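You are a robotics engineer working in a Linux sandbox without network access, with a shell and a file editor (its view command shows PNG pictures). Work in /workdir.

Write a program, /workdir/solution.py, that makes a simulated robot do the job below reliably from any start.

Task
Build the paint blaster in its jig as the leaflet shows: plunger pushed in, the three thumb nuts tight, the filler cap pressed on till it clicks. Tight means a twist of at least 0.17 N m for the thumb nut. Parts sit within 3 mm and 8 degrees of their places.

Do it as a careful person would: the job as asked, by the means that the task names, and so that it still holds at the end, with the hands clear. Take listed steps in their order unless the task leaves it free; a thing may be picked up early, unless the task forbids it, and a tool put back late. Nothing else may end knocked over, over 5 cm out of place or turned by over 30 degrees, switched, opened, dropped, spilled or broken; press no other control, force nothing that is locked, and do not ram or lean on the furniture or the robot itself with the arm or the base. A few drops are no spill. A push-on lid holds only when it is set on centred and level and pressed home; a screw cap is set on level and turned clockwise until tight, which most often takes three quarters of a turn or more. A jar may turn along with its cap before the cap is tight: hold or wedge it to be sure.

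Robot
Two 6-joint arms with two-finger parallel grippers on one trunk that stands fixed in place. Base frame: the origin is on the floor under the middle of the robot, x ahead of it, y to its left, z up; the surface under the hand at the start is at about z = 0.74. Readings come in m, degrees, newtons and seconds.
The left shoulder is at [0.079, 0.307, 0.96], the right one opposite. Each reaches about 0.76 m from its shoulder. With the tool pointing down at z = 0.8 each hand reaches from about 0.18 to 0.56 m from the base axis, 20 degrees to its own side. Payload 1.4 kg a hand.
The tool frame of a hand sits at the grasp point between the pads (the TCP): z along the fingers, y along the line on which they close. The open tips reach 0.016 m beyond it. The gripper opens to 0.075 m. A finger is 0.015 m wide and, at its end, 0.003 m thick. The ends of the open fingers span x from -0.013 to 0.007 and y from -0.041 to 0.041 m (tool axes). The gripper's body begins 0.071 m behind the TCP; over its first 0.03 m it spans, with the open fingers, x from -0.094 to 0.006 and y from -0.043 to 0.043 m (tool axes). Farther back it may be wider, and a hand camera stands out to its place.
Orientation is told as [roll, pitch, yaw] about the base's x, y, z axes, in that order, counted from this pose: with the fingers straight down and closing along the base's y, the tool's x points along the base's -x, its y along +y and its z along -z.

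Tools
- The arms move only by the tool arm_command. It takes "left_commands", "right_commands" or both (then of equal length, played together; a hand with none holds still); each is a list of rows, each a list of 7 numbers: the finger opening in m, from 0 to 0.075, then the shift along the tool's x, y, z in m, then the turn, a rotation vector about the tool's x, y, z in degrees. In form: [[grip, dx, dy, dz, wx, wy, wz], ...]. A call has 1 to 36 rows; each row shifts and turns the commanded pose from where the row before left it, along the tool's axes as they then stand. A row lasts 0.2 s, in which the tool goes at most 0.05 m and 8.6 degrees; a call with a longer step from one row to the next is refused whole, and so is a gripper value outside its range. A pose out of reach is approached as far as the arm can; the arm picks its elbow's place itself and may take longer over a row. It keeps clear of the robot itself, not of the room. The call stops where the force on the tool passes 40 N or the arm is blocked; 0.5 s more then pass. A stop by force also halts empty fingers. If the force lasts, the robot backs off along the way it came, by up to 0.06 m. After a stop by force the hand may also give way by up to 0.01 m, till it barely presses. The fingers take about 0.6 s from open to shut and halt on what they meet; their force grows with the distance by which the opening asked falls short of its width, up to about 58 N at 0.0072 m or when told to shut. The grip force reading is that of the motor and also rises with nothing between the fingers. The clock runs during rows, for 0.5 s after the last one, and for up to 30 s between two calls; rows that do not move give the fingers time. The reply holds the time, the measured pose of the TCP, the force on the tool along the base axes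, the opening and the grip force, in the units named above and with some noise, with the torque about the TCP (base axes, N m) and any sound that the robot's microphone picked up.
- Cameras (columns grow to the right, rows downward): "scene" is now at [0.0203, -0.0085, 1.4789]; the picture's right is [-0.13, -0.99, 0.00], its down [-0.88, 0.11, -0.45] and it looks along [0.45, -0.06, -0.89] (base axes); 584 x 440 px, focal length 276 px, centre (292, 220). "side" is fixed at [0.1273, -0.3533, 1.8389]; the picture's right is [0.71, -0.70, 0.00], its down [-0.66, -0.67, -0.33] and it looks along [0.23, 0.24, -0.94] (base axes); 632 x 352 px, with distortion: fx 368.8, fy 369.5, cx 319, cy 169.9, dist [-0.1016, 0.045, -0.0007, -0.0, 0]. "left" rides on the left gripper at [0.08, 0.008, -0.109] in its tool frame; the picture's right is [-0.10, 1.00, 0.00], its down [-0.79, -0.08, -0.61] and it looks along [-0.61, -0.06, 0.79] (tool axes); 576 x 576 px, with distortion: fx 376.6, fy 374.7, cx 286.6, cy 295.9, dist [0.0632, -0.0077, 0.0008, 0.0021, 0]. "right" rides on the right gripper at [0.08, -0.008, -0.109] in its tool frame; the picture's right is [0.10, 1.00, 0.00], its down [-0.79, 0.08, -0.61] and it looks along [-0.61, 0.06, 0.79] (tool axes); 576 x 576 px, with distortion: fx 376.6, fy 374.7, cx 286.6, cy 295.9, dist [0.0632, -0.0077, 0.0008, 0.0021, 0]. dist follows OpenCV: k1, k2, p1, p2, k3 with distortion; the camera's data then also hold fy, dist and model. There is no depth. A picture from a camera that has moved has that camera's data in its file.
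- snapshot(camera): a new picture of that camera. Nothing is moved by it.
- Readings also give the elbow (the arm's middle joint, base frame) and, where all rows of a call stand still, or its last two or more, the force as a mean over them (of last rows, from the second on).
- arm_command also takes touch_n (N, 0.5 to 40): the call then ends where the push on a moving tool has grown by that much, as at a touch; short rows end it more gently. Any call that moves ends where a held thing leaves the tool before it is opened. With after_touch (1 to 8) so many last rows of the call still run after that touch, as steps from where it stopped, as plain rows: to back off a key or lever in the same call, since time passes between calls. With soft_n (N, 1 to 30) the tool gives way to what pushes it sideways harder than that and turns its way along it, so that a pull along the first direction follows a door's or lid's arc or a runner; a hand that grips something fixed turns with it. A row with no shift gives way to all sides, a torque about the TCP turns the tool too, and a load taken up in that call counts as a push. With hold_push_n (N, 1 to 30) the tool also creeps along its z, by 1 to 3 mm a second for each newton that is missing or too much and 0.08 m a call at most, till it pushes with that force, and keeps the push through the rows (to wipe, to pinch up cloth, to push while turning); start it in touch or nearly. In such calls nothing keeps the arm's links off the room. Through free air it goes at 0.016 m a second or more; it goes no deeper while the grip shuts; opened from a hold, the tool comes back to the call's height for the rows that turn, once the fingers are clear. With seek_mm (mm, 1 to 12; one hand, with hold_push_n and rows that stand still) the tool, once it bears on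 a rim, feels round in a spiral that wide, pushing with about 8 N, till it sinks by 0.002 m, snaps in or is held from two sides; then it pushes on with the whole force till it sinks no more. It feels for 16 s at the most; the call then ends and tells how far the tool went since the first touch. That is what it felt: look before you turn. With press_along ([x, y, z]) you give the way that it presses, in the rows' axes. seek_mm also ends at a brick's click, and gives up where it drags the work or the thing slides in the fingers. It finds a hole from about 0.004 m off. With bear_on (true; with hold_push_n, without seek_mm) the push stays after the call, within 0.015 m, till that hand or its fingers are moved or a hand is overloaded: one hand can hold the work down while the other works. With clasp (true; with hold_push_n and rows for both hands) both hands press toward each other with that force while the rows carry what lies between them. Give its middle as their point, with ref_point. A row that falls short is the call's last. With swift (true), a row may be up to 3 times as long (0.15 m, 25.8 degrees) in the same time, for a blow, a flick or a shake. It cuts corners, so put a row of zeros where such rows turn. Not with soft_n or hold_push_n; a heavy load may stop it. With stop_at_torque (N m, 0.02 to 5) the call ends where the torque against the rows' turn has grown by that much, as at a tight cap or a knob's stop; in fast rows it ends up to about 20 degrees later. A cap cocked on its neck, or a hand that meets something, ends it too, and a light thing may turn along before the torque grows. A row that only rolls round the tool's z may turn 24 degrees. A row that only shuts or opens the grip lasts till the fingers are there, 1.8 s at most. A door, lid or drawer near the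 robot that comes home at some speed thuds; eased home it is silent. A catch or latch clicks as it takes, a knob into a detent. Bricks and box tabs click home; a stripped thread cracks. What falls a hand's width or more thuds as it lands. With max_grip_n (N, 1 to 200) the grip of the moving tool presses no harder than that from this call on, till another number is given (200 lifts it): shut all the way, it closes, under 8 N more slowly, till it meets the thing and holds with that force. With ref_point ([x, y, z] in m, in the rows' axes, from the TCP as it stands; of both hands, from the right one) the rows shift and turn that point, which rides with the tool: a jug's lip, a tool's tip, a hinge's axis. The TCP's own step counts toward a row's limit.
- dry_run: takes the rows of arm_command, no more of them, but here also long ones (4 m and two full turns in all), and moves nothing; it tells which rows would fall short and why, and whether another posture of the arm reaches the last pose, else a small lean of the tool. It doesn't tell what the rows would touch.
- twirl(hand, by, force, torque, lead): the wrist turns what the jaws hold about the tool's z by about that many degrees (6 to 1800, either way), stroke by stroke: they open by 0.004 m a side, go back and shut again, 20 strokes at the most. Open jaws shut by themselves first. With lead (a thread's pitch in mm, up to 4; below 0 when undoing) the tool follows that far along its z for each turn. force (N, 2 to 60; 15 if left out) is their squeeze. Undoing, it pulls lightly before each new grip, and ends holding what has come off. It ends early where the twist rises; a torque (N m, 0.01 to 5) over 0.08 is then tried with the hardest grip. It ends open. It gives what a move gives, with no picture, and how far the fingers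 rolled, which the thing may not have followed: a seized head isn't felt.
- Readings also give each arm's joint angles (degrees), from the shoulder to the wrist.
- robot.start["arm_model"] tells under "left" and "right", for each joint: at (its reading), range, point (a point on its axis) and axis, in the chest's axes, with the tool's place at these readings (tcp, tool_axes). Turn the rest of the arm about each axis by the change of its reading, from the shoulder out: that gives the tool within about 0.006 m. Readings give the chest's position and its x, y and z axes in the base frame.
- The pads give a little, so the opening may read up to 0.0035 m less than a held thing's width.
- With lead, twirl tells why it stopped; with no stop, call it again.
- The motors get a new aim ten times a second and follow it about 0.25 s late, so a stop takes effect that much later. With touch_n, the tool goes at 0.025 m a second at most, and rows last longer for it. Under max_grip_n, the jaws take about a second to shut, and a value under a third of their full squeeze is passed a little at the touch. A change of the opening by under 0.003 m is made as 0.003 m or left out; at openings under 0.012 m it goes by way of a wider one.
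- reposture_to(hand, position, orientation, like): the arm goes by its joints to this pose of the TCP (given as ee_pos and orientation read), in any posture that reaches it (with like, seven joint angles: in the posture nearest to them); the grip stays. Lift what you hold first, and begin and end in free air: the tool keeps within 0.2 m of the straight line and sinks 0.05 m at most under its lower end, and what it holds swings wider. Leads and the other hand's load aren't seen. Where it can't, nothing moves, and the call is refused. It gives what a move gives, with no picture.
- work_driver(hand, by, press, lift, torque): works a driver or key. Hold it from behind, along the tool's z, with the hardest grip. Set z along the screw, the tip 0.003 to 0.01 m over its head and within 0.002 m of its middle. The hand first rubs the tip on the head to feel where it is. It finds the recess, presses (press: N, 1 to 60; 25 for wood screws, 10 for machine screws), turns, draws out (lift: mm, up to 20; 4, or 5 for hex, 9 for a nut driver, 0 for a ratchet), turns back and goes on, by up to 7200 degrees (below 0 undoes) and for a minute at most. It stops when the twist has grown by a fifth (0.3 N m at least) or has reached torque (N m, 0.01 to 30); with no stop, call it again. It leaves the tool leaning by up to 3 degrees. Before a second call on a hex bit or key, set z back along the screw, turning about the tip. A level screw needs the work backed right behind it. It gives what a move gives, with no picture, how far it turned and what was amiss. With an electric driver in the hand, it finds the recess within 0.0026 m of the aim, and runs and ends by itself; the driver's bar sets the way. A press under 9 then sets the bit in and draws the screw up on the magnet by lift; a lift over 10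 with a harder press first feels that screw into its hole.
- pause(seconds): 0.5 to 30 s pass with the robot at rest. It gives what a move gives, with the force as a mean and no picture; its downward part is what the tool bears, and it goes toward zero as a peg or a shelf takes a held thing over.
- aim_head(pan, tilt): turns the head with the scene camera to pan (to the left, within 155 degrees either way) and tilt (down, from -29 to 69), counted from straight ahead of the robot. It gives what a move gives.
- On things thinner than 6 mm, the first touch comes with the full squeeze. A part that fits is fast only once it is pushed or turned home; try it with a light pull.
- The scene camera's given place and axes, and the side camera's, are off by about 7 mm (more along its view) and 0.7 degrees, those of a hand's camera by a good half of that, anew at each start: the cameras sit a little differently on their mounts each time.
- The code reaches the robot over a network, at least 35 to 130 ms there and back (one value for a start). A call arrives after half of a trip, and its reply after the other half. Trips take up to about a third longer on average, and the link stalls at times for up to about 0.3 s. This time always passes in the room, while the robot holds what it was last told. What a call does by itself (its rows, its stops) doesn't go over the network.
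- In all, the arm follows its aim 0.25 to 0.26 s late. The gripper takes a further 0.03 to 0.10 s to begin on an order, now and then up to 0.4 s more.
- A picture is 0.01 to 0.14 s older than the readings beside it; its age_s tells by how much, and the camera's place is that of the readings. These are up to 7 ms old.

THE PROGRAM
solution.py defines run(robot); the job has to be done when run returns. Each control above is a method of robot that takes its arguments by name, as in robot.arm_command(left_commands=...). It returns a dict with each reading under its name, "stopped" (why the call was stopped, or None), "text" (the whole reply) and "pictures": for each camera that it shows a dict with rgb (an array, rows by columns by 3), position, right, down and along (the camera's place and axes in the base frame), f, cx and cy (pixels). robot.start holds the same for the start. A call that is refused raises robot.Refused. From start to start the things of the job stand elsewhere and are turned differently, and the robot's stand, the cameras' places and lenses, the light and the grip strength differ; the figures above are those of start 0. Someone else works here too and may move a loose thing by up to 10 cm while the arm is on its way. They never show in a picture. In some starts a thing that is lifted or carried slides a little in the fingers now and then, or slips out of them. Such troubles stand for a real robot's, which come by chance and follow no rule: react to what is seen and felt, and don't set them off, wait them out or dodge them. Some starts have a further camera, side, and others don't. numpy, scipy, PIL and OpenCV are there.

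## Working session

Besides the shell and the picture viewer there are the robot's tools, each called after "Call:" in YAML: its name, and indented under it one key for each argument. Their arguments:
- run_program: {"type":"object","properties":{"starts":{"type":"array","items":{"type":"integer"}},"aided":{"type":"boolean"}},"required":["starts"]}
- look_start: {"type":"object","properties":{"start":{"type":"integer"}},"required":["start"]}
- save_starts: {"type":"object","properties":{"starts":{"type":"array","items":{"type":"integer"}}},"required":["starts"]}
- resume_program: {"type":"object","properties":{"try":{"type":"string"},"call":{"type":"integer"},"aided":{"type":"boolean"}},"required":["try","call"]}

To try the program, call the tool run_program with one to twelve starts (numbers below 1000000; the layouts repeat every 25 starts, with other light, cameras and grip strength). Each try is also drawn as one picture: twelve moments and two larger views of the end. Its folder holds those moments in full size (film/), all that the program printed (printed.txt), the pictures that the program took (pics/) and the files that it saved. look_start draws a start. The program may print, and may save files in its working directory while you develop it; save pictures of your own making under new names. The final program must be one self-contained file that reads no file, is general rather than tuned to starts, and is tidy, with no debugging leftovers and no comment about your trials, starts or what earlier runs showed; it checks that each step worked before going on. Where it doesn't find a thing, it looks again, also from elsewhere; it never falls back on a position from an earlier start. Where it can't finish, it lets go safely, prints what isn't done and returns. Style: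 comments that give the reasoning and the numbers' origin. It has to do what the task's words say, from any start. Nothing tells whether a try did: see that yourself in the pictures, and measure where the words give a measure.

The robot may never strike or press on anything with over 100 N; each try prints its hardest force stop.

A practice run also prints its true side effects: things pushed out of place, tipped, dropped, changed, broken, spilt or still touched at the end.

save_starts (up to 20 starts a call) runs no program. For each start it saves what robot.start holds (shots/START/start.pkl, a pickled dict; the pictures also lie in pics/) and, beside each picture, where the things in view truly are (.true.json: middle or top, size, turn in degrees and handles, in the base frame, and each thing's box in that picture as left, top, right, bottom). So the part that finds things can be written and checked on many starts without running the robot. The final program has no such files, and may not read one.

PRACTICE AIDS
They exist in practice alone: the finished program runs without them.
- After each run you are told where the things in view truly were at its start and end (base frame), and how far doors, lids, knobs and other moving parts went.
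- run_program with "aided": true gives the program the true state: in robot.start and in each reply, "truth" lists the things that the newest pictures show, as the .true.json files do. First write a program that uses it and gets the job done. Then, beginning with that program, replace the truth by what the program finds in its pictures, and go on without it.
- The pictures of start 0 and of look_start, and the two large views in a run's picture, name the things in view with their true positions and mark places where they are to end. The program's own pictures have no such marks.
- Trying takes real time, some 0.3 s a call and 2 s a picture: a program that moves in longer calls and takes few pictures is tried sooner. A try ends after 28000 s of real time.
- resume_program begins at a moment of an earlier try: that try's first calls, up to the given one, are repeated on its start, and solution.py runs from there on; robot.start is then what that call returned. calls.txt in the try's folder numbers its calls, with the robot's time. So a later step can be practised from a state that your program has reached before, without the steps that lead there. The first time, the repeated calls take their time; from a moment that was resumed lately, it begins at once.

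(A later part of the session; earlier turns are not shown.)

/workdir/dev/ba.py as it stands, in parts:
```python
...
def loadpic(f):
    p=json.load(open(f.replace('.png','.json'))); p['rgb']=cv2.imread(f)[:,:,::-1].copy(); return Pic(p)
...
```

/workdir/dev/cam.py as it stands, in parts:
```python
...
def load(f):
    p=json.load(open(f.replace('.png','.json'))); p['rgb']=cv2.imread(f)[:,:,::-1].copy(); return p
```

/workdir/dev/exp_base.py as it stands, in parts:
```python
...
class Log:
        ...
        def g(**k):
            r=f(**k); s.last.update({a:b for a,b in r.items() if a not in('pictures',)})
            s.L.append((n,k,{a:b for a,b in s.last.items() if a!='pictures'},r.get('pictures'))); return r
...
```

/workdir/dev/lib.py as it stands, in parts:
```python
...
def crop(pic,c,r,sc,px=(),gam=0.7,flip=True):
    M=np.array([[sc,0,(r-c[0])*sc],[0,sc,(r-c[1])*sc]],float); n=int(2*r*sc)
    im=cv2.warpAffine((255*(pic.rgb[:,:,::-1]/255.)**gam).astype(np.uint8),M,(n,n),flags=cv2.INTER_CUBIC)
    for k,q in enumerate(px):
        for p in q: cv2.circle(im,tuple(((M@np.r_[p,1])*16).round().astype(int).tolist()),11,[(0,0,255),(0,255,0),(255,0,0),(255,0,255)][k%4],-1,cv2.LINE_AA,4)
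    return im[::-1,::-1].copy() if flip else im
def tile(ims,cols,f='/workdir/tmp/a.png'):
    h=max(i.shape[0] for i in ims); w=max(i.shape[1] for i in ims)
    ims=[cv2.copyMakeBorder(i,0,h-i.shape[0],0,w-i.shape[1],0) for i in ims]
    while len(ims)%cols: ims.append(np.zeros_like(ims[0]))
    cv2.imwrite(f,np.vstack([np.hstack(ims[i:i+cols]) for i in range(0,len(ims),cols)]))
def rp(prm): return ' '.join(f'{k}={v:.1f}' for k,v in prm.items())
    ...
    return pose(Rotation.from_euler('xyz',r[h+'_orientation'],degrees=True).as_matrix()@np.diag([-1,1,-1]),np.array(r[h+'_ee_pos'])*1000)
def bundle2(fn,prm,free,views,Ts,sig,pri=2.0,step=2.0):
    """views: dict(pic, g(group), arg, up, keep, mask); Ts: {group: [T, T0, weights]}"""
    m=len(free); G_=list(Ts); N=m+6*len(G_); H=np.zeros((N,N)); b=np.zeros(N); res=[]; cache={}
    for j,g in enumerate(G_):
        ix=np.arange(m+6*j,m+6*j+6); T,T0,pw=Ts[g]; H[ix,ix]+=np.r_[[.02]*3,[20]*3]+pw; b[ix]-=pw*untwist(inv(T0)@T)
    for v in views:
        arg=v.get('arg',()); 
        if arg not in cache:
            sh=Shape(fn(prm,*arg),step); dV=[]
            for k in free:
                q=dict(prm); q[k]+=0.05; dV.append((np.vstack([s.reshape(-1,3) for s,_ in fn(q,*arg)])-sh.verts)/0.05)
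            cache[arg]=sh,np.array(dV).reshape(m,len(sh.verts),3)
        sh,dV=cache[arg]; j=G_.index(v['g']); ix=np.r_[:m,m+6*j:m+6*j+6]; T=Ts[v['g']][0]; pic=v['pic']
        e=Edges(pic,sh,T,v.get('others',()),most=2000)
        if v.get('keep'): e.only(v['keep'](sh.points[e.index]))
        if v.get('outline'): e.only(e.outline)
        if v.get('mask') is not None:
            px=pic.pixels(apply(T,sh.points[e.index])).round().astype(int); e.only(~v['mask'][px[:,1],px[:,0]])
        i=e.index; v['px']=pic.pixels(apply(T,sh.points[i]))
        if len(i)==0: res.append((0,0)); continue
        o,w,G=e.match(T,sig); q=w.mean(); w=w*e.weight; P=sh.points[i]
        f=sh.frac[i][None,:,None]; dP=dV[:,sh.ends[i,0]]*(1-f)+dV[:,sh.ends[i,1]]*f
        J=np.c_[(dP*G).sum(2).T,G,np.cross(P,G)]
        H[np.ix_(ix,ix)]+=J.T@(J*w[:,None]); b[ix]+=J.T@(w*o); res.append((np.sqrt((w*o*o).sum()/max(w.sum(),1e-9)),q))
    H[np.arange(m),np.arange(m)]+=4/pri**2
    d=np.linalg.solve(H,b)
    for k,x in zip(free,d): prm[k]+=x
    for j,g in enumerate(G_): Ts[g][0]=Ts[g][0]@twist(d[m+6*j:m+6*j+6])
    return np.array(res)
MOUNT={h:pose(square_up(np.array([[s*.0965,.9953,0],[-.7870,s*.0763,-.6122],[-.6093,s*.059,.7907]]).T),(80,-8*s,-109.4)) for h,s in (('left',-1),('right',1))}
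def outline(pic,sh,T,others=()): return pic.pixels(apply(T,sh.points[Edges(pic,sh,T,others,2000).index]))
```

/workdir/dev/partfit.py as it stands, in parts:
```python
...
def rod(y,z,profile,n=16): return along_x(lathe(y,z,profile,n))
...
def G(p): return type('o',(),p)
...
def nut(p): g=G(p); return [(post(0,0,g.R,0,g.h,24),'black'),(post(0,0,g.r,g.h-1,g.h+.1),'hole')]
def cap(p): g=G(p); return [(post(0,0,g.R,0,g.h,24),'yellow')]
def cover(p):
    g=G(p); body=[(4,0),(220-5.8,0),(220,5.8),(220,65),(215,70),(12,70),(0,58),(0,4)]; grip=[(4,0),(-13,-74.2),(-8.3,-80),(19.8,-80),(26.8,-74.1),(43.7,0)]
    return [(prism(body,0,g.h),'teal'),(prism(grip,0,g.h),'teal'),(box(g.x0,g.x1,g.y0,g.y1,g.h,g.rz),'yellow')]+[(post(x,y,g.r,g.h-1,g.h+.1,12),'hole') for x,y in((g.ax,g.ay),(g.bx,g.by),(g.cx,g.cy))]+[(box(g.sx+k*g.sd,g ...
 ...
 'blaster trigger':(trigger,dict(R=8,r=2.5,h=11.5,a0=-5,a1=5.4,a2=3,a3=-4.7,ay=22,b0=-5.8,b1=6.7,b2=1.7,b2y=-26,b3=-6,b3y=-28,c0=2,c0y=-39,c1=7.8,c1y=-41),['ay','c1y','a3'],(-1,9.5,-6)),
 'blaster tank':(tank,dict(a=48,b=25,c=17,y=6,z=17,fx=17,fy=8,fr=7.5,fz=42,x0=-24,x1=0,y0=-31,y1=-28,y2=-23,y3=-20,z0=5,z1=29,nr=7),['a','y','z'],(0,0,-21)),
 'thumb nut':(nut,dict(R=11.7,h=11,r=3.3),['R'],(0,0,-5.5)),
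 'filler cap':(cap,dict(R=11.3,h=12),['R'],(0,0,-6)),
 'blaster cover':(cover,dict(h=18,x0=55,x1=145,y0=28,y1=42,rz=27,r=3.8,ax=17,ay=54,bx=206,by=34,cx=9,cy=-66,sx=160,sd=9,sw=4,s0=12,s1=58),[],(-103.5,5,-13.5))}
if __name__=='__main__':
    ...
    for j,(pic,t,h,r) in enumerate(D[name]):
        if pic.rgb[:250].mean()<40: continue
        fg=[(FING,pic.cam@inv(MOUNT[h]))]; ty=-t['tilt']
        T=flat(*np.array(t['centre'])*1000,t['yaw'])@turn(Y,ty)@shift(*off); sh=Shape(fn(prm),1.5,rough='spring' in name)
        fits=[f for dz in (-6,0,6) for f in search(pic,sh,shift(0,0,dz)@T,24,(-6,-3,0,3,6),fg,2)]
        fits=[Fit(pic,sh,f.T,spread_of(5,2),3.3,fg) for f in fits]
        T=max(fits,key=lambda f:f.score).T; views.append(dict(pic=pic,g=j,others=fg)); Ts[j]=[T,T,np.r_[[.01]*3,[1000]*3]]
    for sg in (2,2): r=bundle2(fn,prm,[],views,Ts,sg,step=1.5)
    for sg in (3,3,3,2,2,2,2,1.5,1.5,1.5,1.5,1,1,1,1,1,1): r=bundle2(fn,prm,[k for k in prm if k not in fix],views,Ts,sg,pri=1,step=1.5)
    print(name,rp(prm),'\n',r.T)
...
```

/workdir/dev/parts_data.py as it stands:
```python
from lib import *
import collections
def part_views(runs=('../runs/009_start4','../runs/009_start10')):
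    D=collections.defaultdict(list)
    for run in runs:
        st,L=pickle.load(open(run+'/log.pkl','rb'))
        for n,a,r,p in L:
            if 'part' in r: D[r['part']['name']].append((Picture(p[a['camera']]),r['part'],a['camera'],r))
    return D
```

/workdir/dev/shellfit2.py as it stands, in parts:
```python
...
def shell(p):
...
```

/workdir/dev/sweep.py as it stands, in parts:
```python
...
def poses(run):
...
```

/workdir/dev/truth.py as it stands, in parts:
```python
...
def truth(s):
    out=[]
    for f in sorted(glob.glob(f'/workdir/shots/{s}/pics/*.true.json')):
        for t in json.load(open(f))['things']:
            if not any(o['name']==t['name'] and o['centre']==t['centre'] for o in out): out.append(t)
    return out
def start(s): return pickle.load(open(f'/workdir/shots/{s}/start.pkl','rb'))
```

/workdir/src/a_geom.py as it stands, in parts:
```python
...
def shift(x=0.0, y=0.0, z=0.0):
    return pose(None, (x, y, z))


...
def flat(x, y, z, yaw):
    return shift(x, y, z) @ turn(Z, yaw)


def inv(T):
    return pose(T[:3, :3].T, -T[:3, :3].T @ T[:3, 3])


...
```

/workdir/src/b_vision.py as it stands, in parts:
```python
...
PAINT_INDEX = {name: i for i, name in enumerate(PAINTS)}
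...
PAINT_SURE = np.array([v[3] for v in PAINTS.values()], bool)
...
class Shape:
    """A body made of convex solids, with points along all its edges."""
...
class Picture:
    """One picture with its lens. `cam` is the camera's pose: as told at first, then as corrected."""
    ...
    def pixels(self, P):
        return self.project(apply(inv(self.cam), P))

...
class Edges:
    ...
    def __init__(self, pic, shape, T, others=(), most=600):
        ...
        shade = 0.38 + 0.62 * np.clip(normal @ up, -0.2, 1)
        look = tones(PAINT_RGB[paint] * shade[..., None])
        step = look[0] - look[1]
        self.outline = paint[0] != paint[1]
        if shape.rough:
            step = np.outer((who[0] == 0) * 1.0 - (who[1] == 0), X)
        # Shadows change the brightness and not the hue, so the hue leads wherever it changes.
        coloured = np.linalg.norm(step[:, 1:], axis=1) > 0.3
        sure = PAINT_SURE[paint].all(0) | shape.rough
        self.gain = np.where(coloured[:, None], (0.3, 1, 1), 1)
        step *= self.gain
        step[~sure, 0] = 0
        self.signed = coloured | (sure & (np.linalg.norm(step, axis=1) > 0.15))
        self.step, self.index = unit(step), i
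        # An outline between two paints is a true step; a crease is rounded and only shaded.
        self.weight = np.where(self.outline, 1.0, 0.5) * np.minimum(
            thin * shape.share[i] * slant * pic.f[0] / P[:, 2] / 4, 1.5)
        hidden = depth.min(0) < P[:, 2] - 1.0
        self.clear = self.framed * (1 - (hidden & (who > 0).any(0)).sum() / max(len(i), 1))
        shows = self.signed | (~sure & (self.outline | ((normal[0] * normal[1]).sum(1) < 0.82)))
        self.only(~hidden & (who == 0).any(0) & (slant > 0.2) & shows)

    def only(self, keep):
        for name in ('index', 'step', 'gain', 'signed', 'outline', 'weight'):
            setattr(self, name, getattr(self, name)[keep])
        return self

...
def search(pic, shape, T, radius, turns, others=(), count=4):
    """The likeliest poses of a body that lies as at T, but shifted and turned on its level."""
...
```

View /workdir/tmp/a.png

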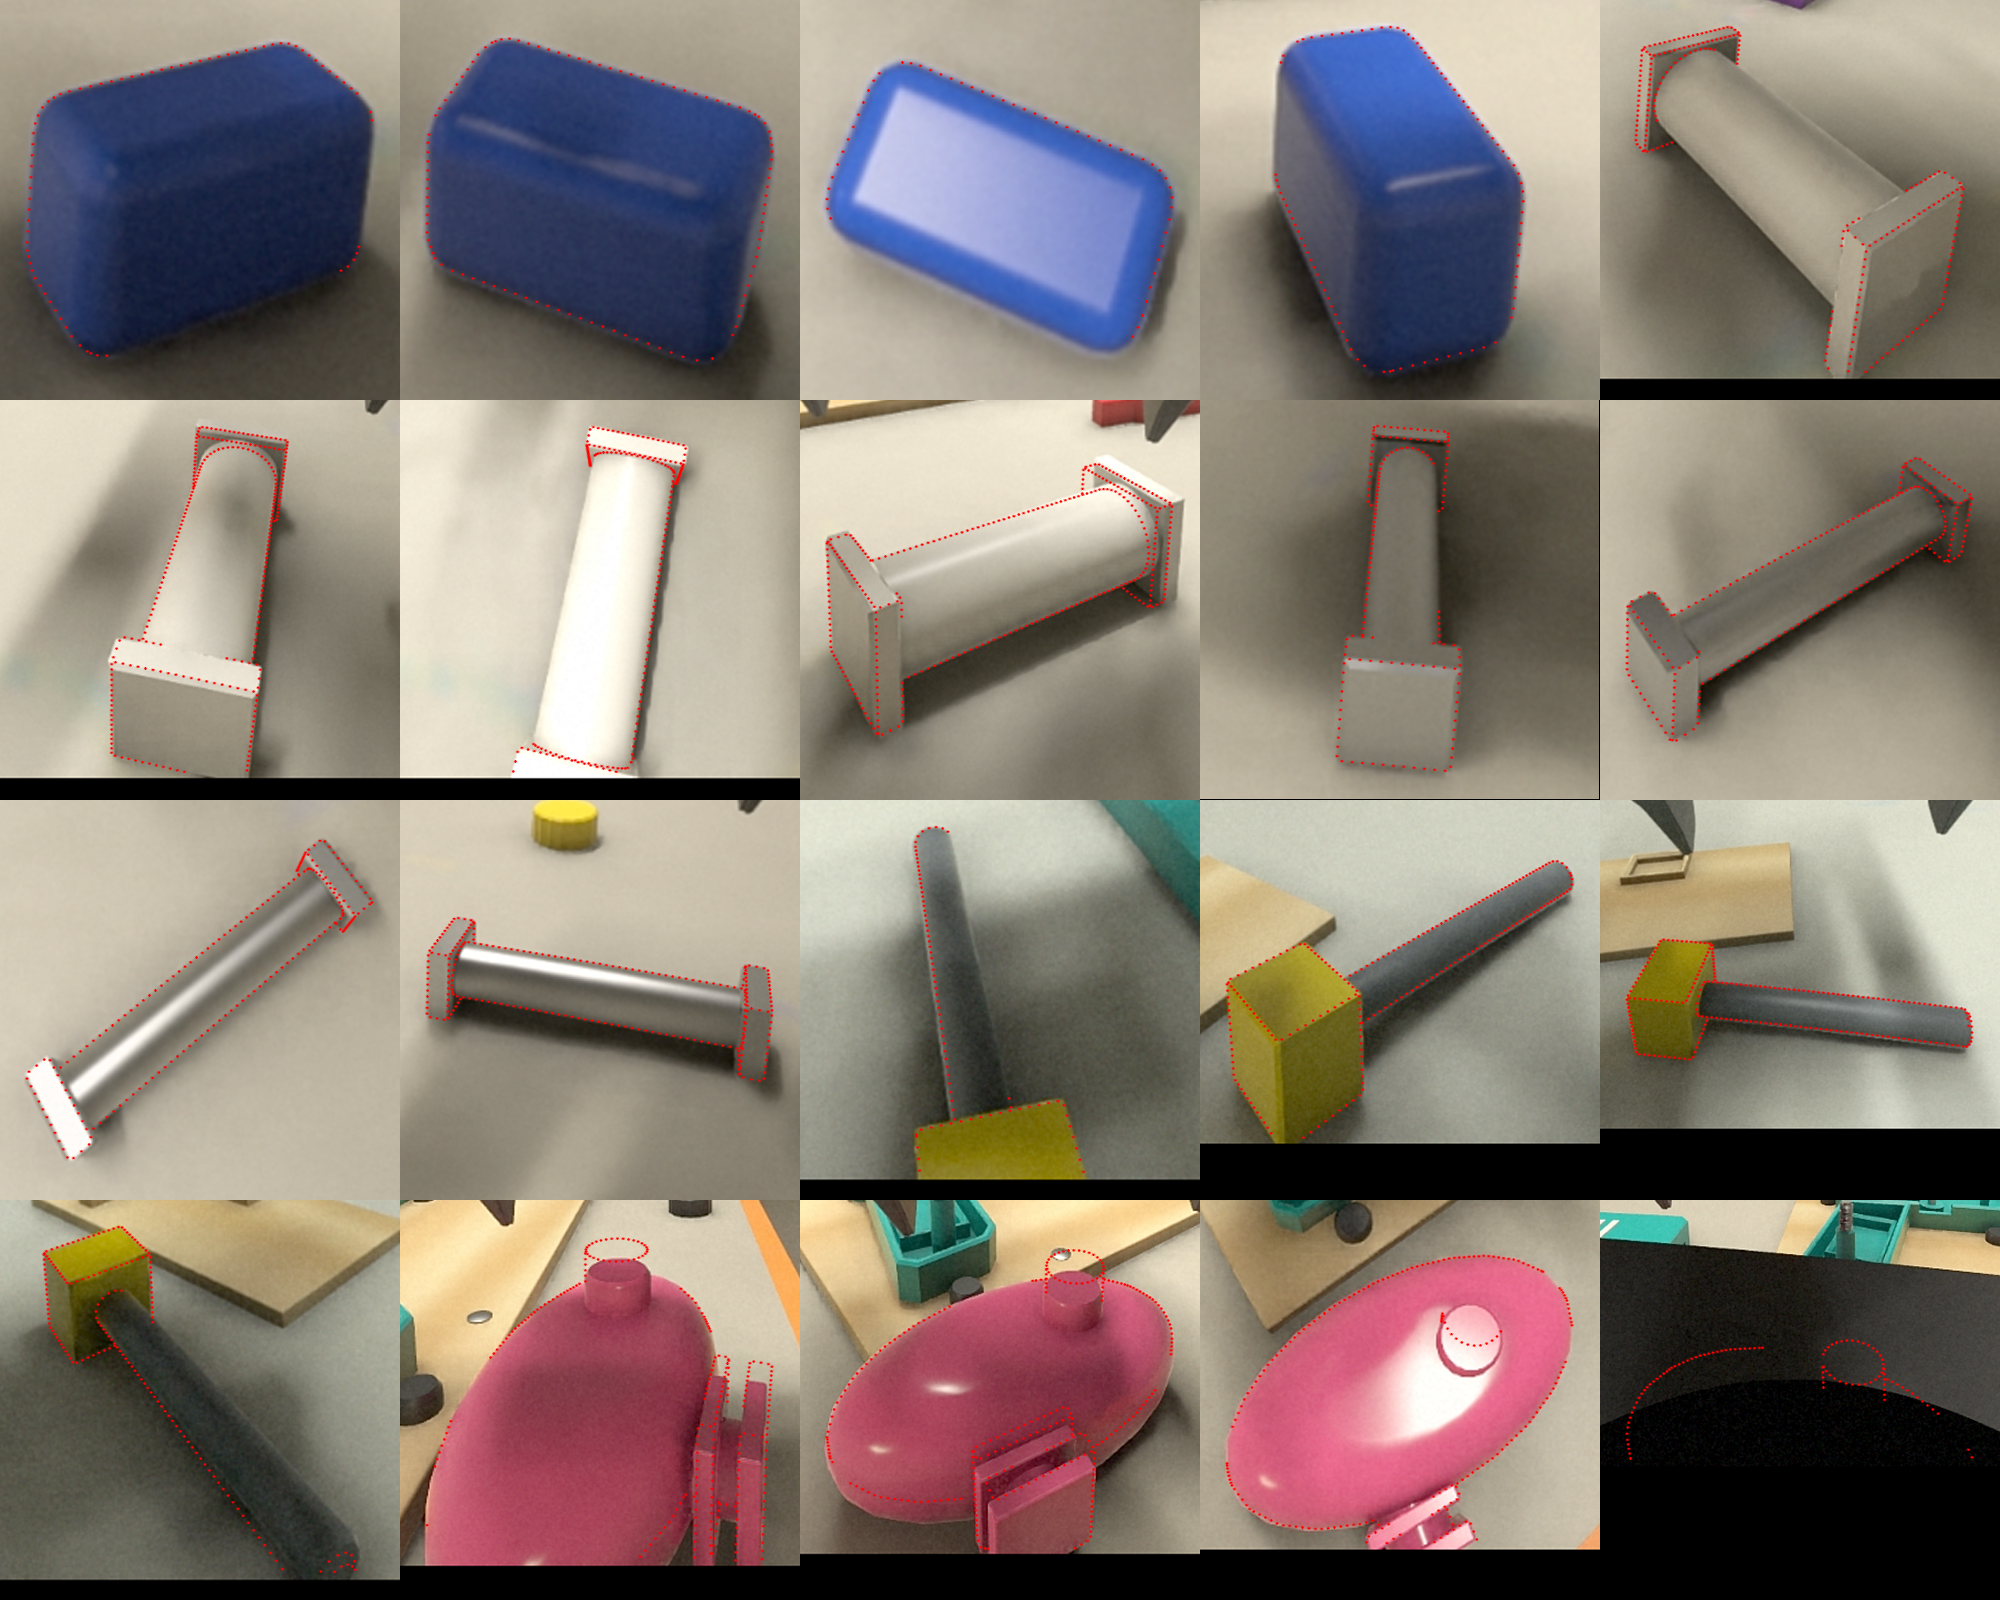

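```bash
cd /workdir; python3 - <<'E'
s=open('src/b_vision.py').read()
s=s.replace("hidden = depth.min(0) < P[:, 2] - 1.0","hidden = depth.max(0) < P[:, 2] - 1.0")
s=s.replace("sure = PAINT_SURE[paint].all(0) | shape.rough","sure = PAINT_SURE[paint].all(0) | (paint == PAINT_INDEX['white']).all(0) | shape.rough")
s=s.replace("self.only(~hidden & (who == 0).any(0) & (slant > 0.2) & shows)","own = (who == 0).any(0) & ((who == 0) | (depth > P[:, 2] - 1.0)).all(0)\n        self.only(~hidden & own & (slant > 0.2) & shows)")
open('src/b_vision.py','w').write(s)
s=open('dev/partfit.py').read()
s=s.replace("if pic.rgb[:250].mean()<40: continue","if np.median(pic.rgb[:250])<60: continue")
s=s.replace("dict(a=48,b=25,c=17,y=6,z=17,fx=17,fy=8,fr=7.5,fz=42,x0=-24,x1=0,y0=-31,y1=-28,y2=-23,y3=-20,z0=5,z1=29,nr=7)","dict(a=48,b=26,c=20,y=6,z=17,fx=18,fy=7,fr=7.8,fz=40,x0=-22,x1=0,y0=-31,y1=-27,y2=-23,y3=-20,z0=5,z1=27,nr=7)")
s=s.replace("def cap(p)","def spring(p): g=G(p); return [(rod(0,6.5,[(g.r,-g.L),(g.r,g.L)]),'metal')]\ndef cap(p)").replace(" 'filler cap':"," 'trigger spring':(spring,dict(r=6.5,L=11),['L'],(0,0,-6.5)),\n 'filler cap':")
s=s.replace("sh=Shape(fn(prm),1.5,rough='spring' in name)","sh=Shape(fn(prm),1.5,rough='spring' in name)").replace("pri=1,step=1.5","pri=1,step=1.5,rough='spring' in name").replace("sg,step=1.5)","sg,step=1.5,rough='spring' in name)")
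s=s.replace("search(pic,sh,shift(0,0,dz)@T,24,","search(pic,sh,shift(0,0,dz)@T,32,")
open('dev/partfit.py','w').write(s)
s=open('dev/lib.py').read()
s=s.replace("pri=2.0,step=2.0):","pri=2.0,step=2.0,rough=False):").replace("sh=Shape(fn(prm,*arg),step)","sh=Shape(fn(prm,*arg),step,rough)")
open('dev/lib.py','w').write(s)
E
cd dev; time python3 partfit.py tank spring nut cap cover; cp ../tmp/a.png ../tmp/b.png; python3 partfit.py trigger valve cylinder plunger nozzle chamber | grep -v '\['
```

```text
blaster tank a=48.0 b=26.0 c=20.2 y=6.0 z=17.0 fx=15.5 fy=6.1 fr=7.9 fz=39.2 x0=-22.4 x1=-0.2 y0=-30.4 y1=-26.6 y2=-22.6 y3=-19.1 z0=4.8 z1=26.1 nr=7.9 
 [[0.49 0.38 0.32]
 [0.45 0.51 0.73]]
thumb nut R=11.7 h=10.1 r=3.3 
 [[0.37 0.51 0.42]
 [0.7  0.76 0.68]]
trigger spring r=7.0 L=11.0 
 [[0.66 0.48 0.57 0.56]
 [0.6  0.65 0.59 0.75]]
filler cap R=11.3 h=10.4 
 [[0.42 0.36 0.35 0.33]
 [0.53 0.69 0.87 0.75]]
blaster cover h=15.8 x0=48.6 x1=144.0 y0=24.9 y1=37.7 rz=25.4 r=3.5 ax=17.4 ay=55.1 bx=206.9 by=36.0 cx=8.7 cy=-66.1 sx=158.3 sd=9.1 sw=4.2 s0=13.8 s1=60.0 
 [[0.42 0.32 0.37 0.35]
 [0.65 0.72 0.63 0.7 ]]
air chamber a=10.8 b=21.0 h=25.7 r=4.5 
valve block x0=-17.5 x1=12.5 b=25.0 c=3.9 h=23.3 hx=-2.3 h1=-15.0 h2=15.2 hr=2.8 nz=12.9 nr=2.9 nx=16.9 n1=-15.4 n2=14.9 
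pump cylinder L=40.0 t=5.3 a=14.0 r=12.2 br=6.0 
blaster plunger k=31.2 a=11.1 r=4.7 
nozzle c=-3.1 a=9.0 r=5.7 R=8.8 x1=8.2 x2=15.2 x3=22.5 r3=4.6 
blaster trigger R=8.2 r=2.1 h=11.2 a0=-5.0 a1=5.7 a2=3.1 a3=-4.7 ay=22.0 b0=-6.0 b1=6.8 b2=1.7 b2y=-25.9 b3=-6.1 b3y=-27.8 c0=1.9 c0y=-38.9 c1=7.7 c1y=-41.0 
trigger spring r=7.0 L=11.0 
real	0m22.733s
user	0m23.076s
sys	0m0.764s
```

View /workdir/tmp/b.png

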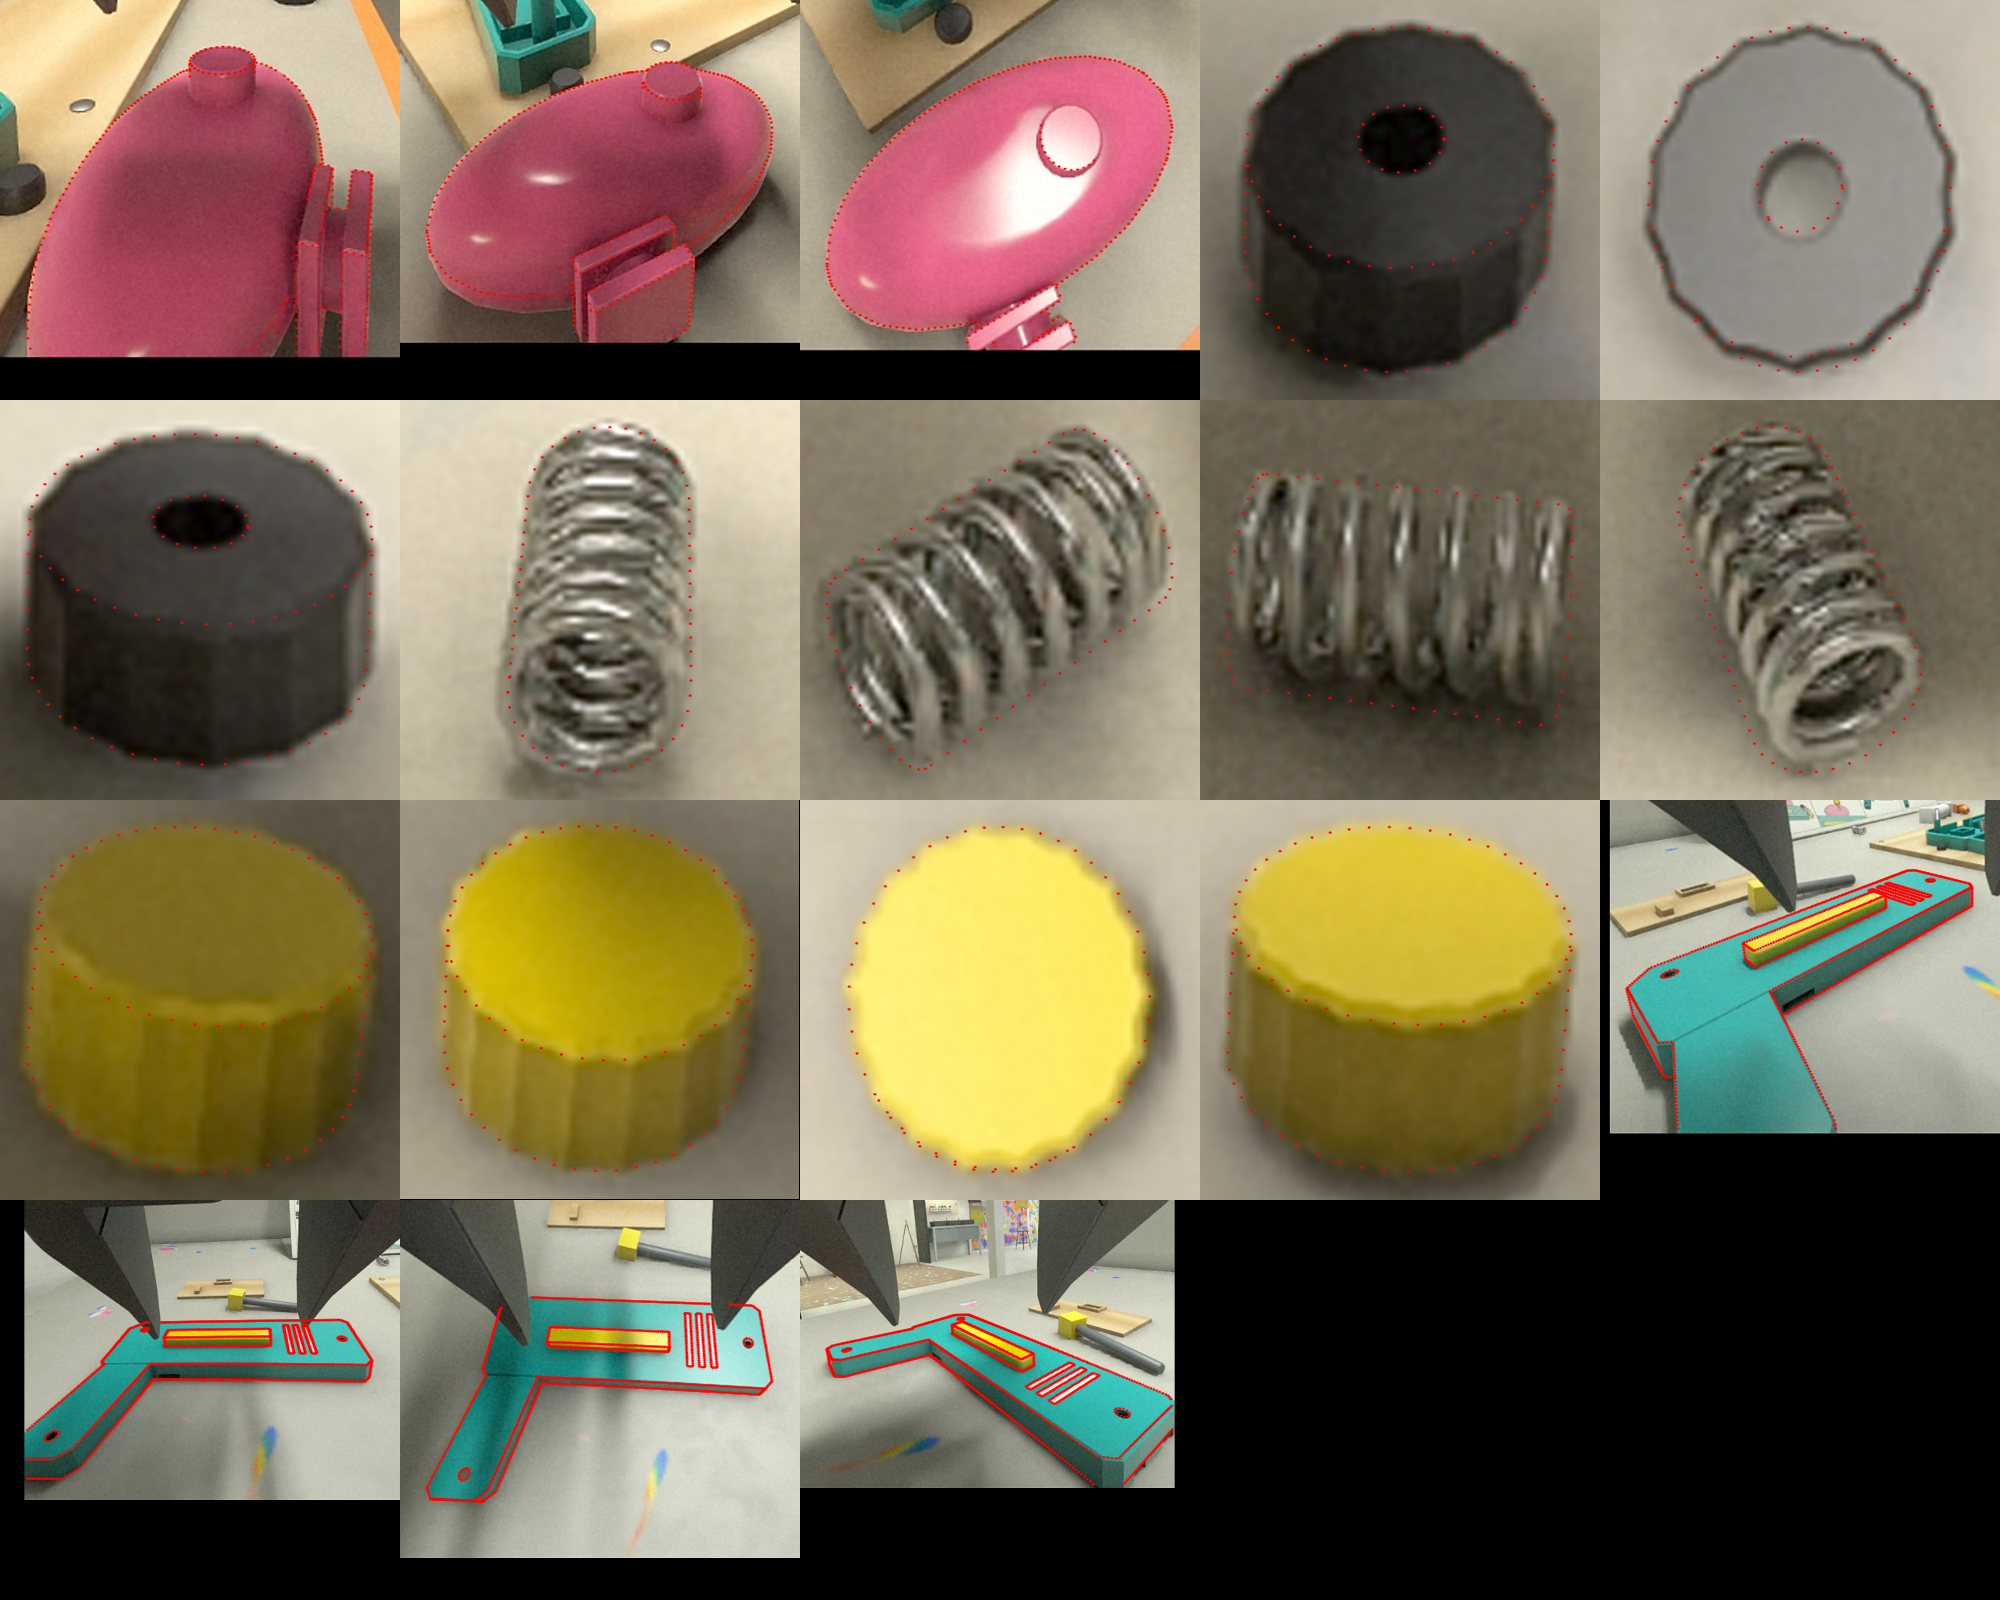

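```bash
cd /workdir/dev; cat > t.py <<'E'
from err2 import *
from shellfit2 import shell
import partfit as pf
from ba import static_mask
fs,prm,T7=pickle.load(open('../tmp/shell4.pkl','rb'))
views=[];Ts={}
def add(pic,C,h):
    pic.cam=C; j=len(views); m=np.zeros((576,576),bool); m[400:]=True
    views.append(dict(pic=pic,g=j,mask=m,others=[(pf.FING,C@inv(MOUNT[h]))])); Ts[j]=[np.eye(4),np.eye(4),np.zeros(6)]
for f,T in list(zip(fs,T7))[:16]: add(loadpic(f),inv(T),'right')
for run in ('008_start1','008_start10'):
    st,o=pickle.load(open(f'../runs/{run}/poses.pkl','rb')); _,L=pickle.load(open(f'../runs/{run}/log.pkl','rb'))
    S=np.array([t for t in st['truth'] if 'shell' in t['name']][0]['centre'])*1000; W=flat(S[0],S[1],748,-90)@shift(-103.5,5,0)
    P=[Picture(p[a['camera']]) for n,a,r,p in L if n=='snapshot']
    for x,p in list(zip(o,P))[::3]: add(p,inv(W)@x[3],x[0])
free=[k for k in prm if k not in('L','ng')]
for sg in (2,1.5,1.5,1,1,1,1,1,1): r=bundle2(shell,prm,free,views,Ts,sg,pri=1,step=2.5)
print(r.mean(0),r[:,1].min(),rp(prm)); pickle.dump(prm,open('../tmp/shell6.pkl','wb'))
sh=Shape(shell(prm),1.5)
tile([crop(views[j]['pic'],(288,230),290,1.7,[outline(views[j]['pic'],sh,Ts[j][0],views[j]['others'])]) for j in (7,12)],2)
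E
time python3 t.py
```

```text
[0.42 0.5 ] 0.046064616638617904 L=220.0 H=69.7 c0=3.8 c1x=11.9 c1y=11.9 c2=5.1 c3=5.8 wt=2.9 h=16.0 fl=2.8 ng=10.0 gx0=4.0 gx1=43.6 gy=-0.3 g1x=-13.3 g1y=-74.4 g2x=-8.4 gb=-80.1 g3x=19.6 g4x=26.9 g4y=-73.4 tn0=80.2 tn1=97.7 tnz=8.8 bn0=48.8 bn1=66.8 bnz=10.4 pn0=15.2 pn1=26.7 pnz=12.0 nn0=45.3 nn1=58.5 nnz=10.9 s1x=16.7 s1y=54.1 s2x=206.3 s2y=34.1 s3x=8.7 s3y=-66.3 sr=4.5 sz=31.5 str=3.1 stz=43.5 p1x=89.0 p1y=19.8 p2x=89.0 p2y=49.9 pr=2.3 pz=20.4 tx=57.8 ty=13.5 tr=7.2 tz=11.1 tpr=1.5 tpz=27.2 cx=152.1 cy=20.9 cdx=80.1 cdy=28.0 cz=9.0 pt=3.4 bx=147.1 by=52.1 bdx=73.8 bdy=15.5 bz=12.3 nx=201.3 ny=52.0 ndx=19.6 ndy=17.6 nz=10.4 sx=37.8 sy=30.1 sdx=21.5 sdy=12.6 spz=16.3 ax=16.9 ay=-31.3 adx=21.6 ady=41.6 az=9.7 aa=-13.0 j0x=6.0 j0y=-86.7 j1x=90.0 j1y=-7.1 j2x=185.2 j2y=-6.7 j3x=-6.6 j3y=29.6 j4x=39.9 j4y=76.1 j5x=185.1 j5y=76.3 j6x=226.4 j6y=35.6 jr=5.4 jz=5.4 w0=-30.0 w1=269.9 w2=-98.5 w3=133.2 wz=-12.7 cf=3.1 af=4.0 bf=8.9 nf=7.4 sf=10.6
real	0m8.649s
user	0m15.026s
sys	0m0.248s
```

View /workdir/tmp/a.png

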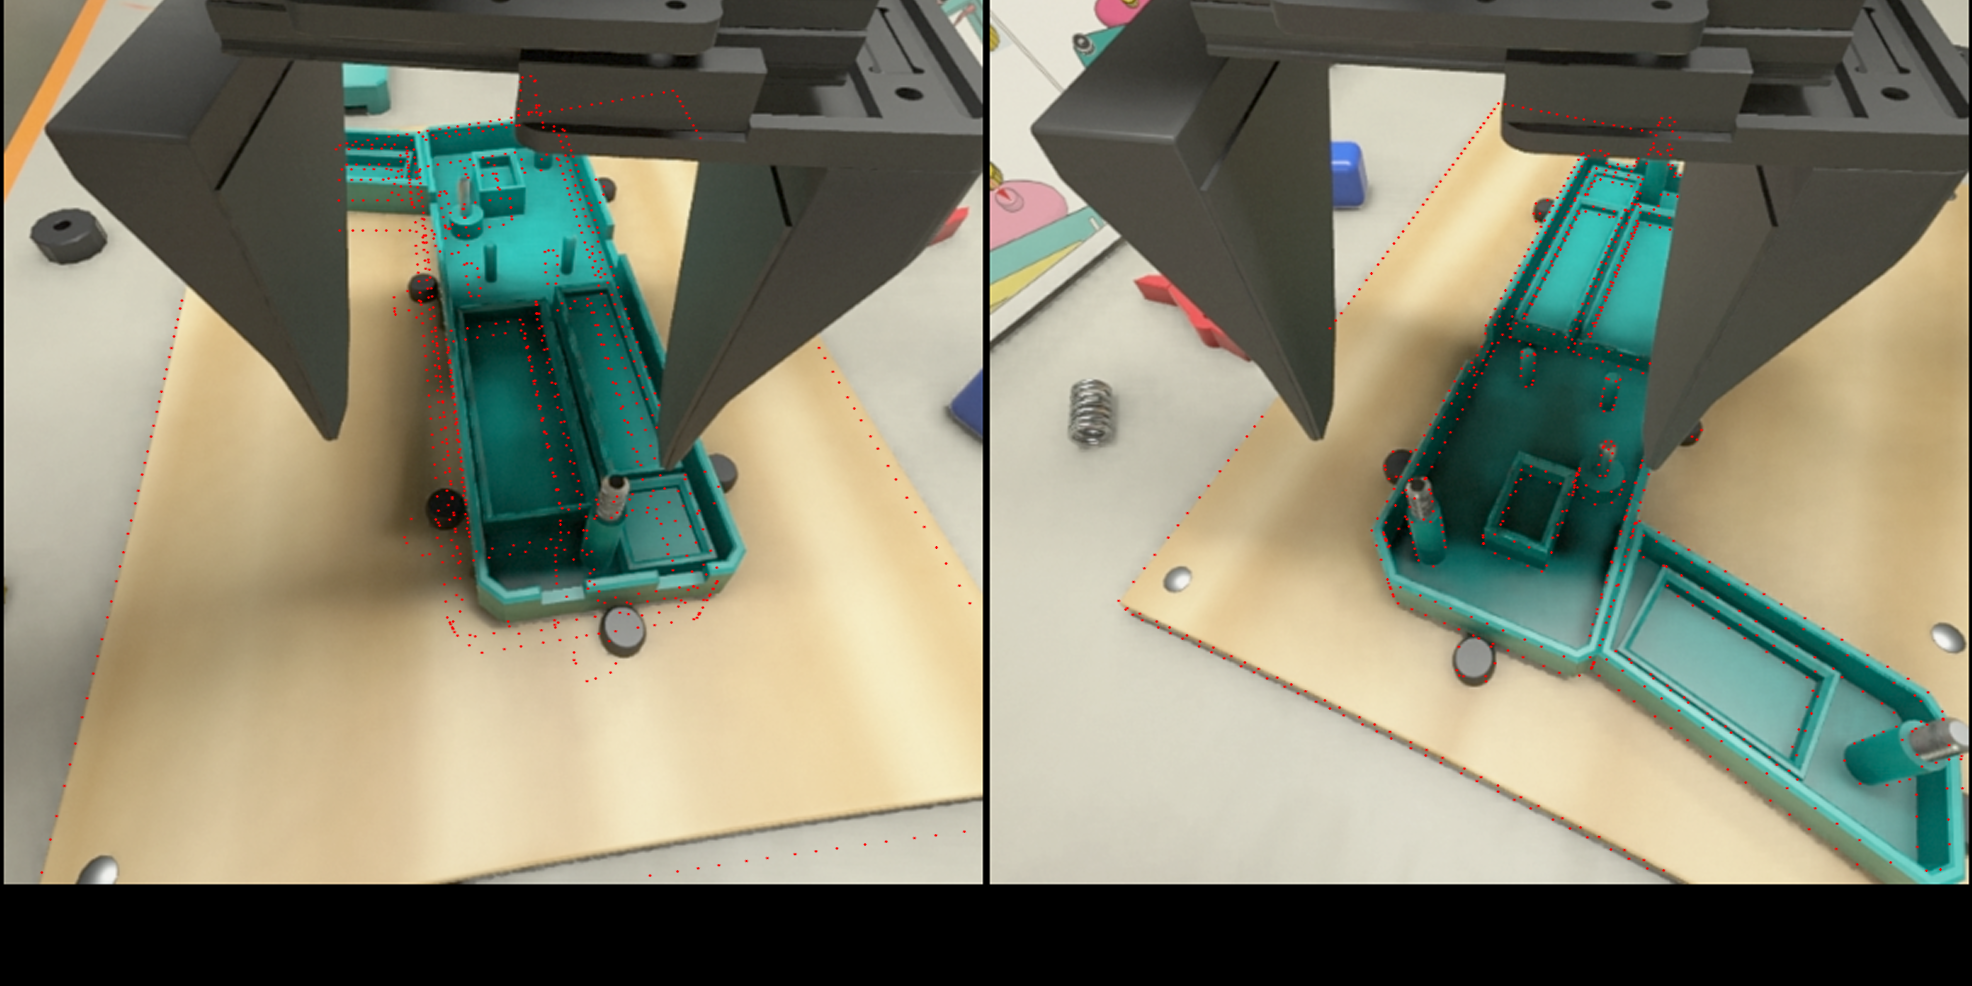

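```bash
cd /workdir/dev; python3 - <<'E'
s=open('partfit.py').read()
s=s.replace("dict(a=48,b=26,c=20,y=6,z=17,fx=18,fy=7,fr=7.8,fz=40,x0=-22,x1=0,y0=-31,y1=-27,y2=-23,y3=-20,z0=5,z1=27,nr=7),['a','y','z']","dict(a=48,b=26,c=19,y=6,z=14,fx=15.5,fy=6,fr=7.9,fz=39.5,x0=-22.3,x1=-0.2,y0=-30.4,y1=-26.6,y2=-22.6,y3=-19,z0=4.8,z1=26.1,nr=7.9),['a','y','z1']")
s=s.replace("for sg in (3,3,3,2,2","for sg in ((7,7,7,5,5,5) if 'tank' in name else ())+(3,3,3,2,2")
s=s.replace("body=[(4,0),(220-5.8,0),(220,5.8),(220,65),(215,70),(12,70),(0,58),(0,4)]; grip=[(4,0),(-13,-74.2),(-8.3,-80),(19.8,-80),(26.8,-74.1),(43.7,0)]","body=[(g.l+4,g.b),(g.L-5.8,g.b),(g.L,g.b+5.8),(g.L,g.H-5),(g.L-5,g.H),(g.l+12,g.H),(g.l,g.H-12),(g.l,g.b+4)]; grip=[(g.l+4,g.b),(g.g1,g.gb+5.7),(g.g1+4.9,g.gb),(g.g2-7.2,g.gb),(g.g2,g.gb+6.3),(g.g3,g.b)]")
s=s.replace("dict(h=18,x0=55,x1=145,y0=28,y1=42,rz=27,r=3.8,ax=17,ay=54,bx=206,by=34,cx=9,cy=-66,sx=160,sd=9,sw=4,s0=12,s1=58),[]","dict(l=0,L=220,b=0,H=70,g1=-13.3,g2=26.9,g3=43.6,gb=-80,h=16,x0=48.6,x1=144,y0=24.5,y1=37.5,rz=25.4,r=3.5,ax=17,ay=54,bx=206,by=34,cx=9,cy=-66,sx=158,sd=9,sw=4,s0=13,s1=59),['ax','ay','bx','by']")
s=s.replace("  ims=[]\n","""  ims=[]
  from truth import start,truth
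  for q in range(25):
    t=[t for t in truth(q) if 'cover' in t['name']][0]; pic=Picture(start(q)['pictures']['left']); px=pic.pixels(np.array([t['centre']])*1000)[0]
    if 150<px[0]<430 and 70<px[1]<250: D['blaster cover'].append((pic,t,'left',None))
""")
open('partfit.py','w').write(s)
E
python3 partfit.py tank cover
```

```text
blaster tank a=48.0 b=26.1 c=23.0 y=6.0 z=14.4 fx=15.4 fy=6.3 fr=7.7 fz=38.6 x0=-22.1 x1=-0.3 y0=-29.8 y1=-26.0 y2=-22.1 y3=-18.7 z0=4.7 z1=26.1 nr=7.8 
 [[0.58 0.48 0.34]
 [0.44 0.52 0.72]]
blaster cover l=0.7 L=218.6 b=-0.4 H=67.6 g1=-14.1 g2=26.0 g3=43.5 gb=-79.6 h=15.8 x0=48.6 x1=142.7 y0=23.8 y1=37.2 rz=24.7 r=3.5 ax=17.0 ay=54.0 bx=206.0 by=34.0 cx=7.7 cy=-65.5 sx=157.2 sd=9.0 sw=4.1 s0=13.0 s1=57.9 
 [[0.41 0.33 0.34 0.35]
 [0.65 0.73 0.67 0.71]]
```

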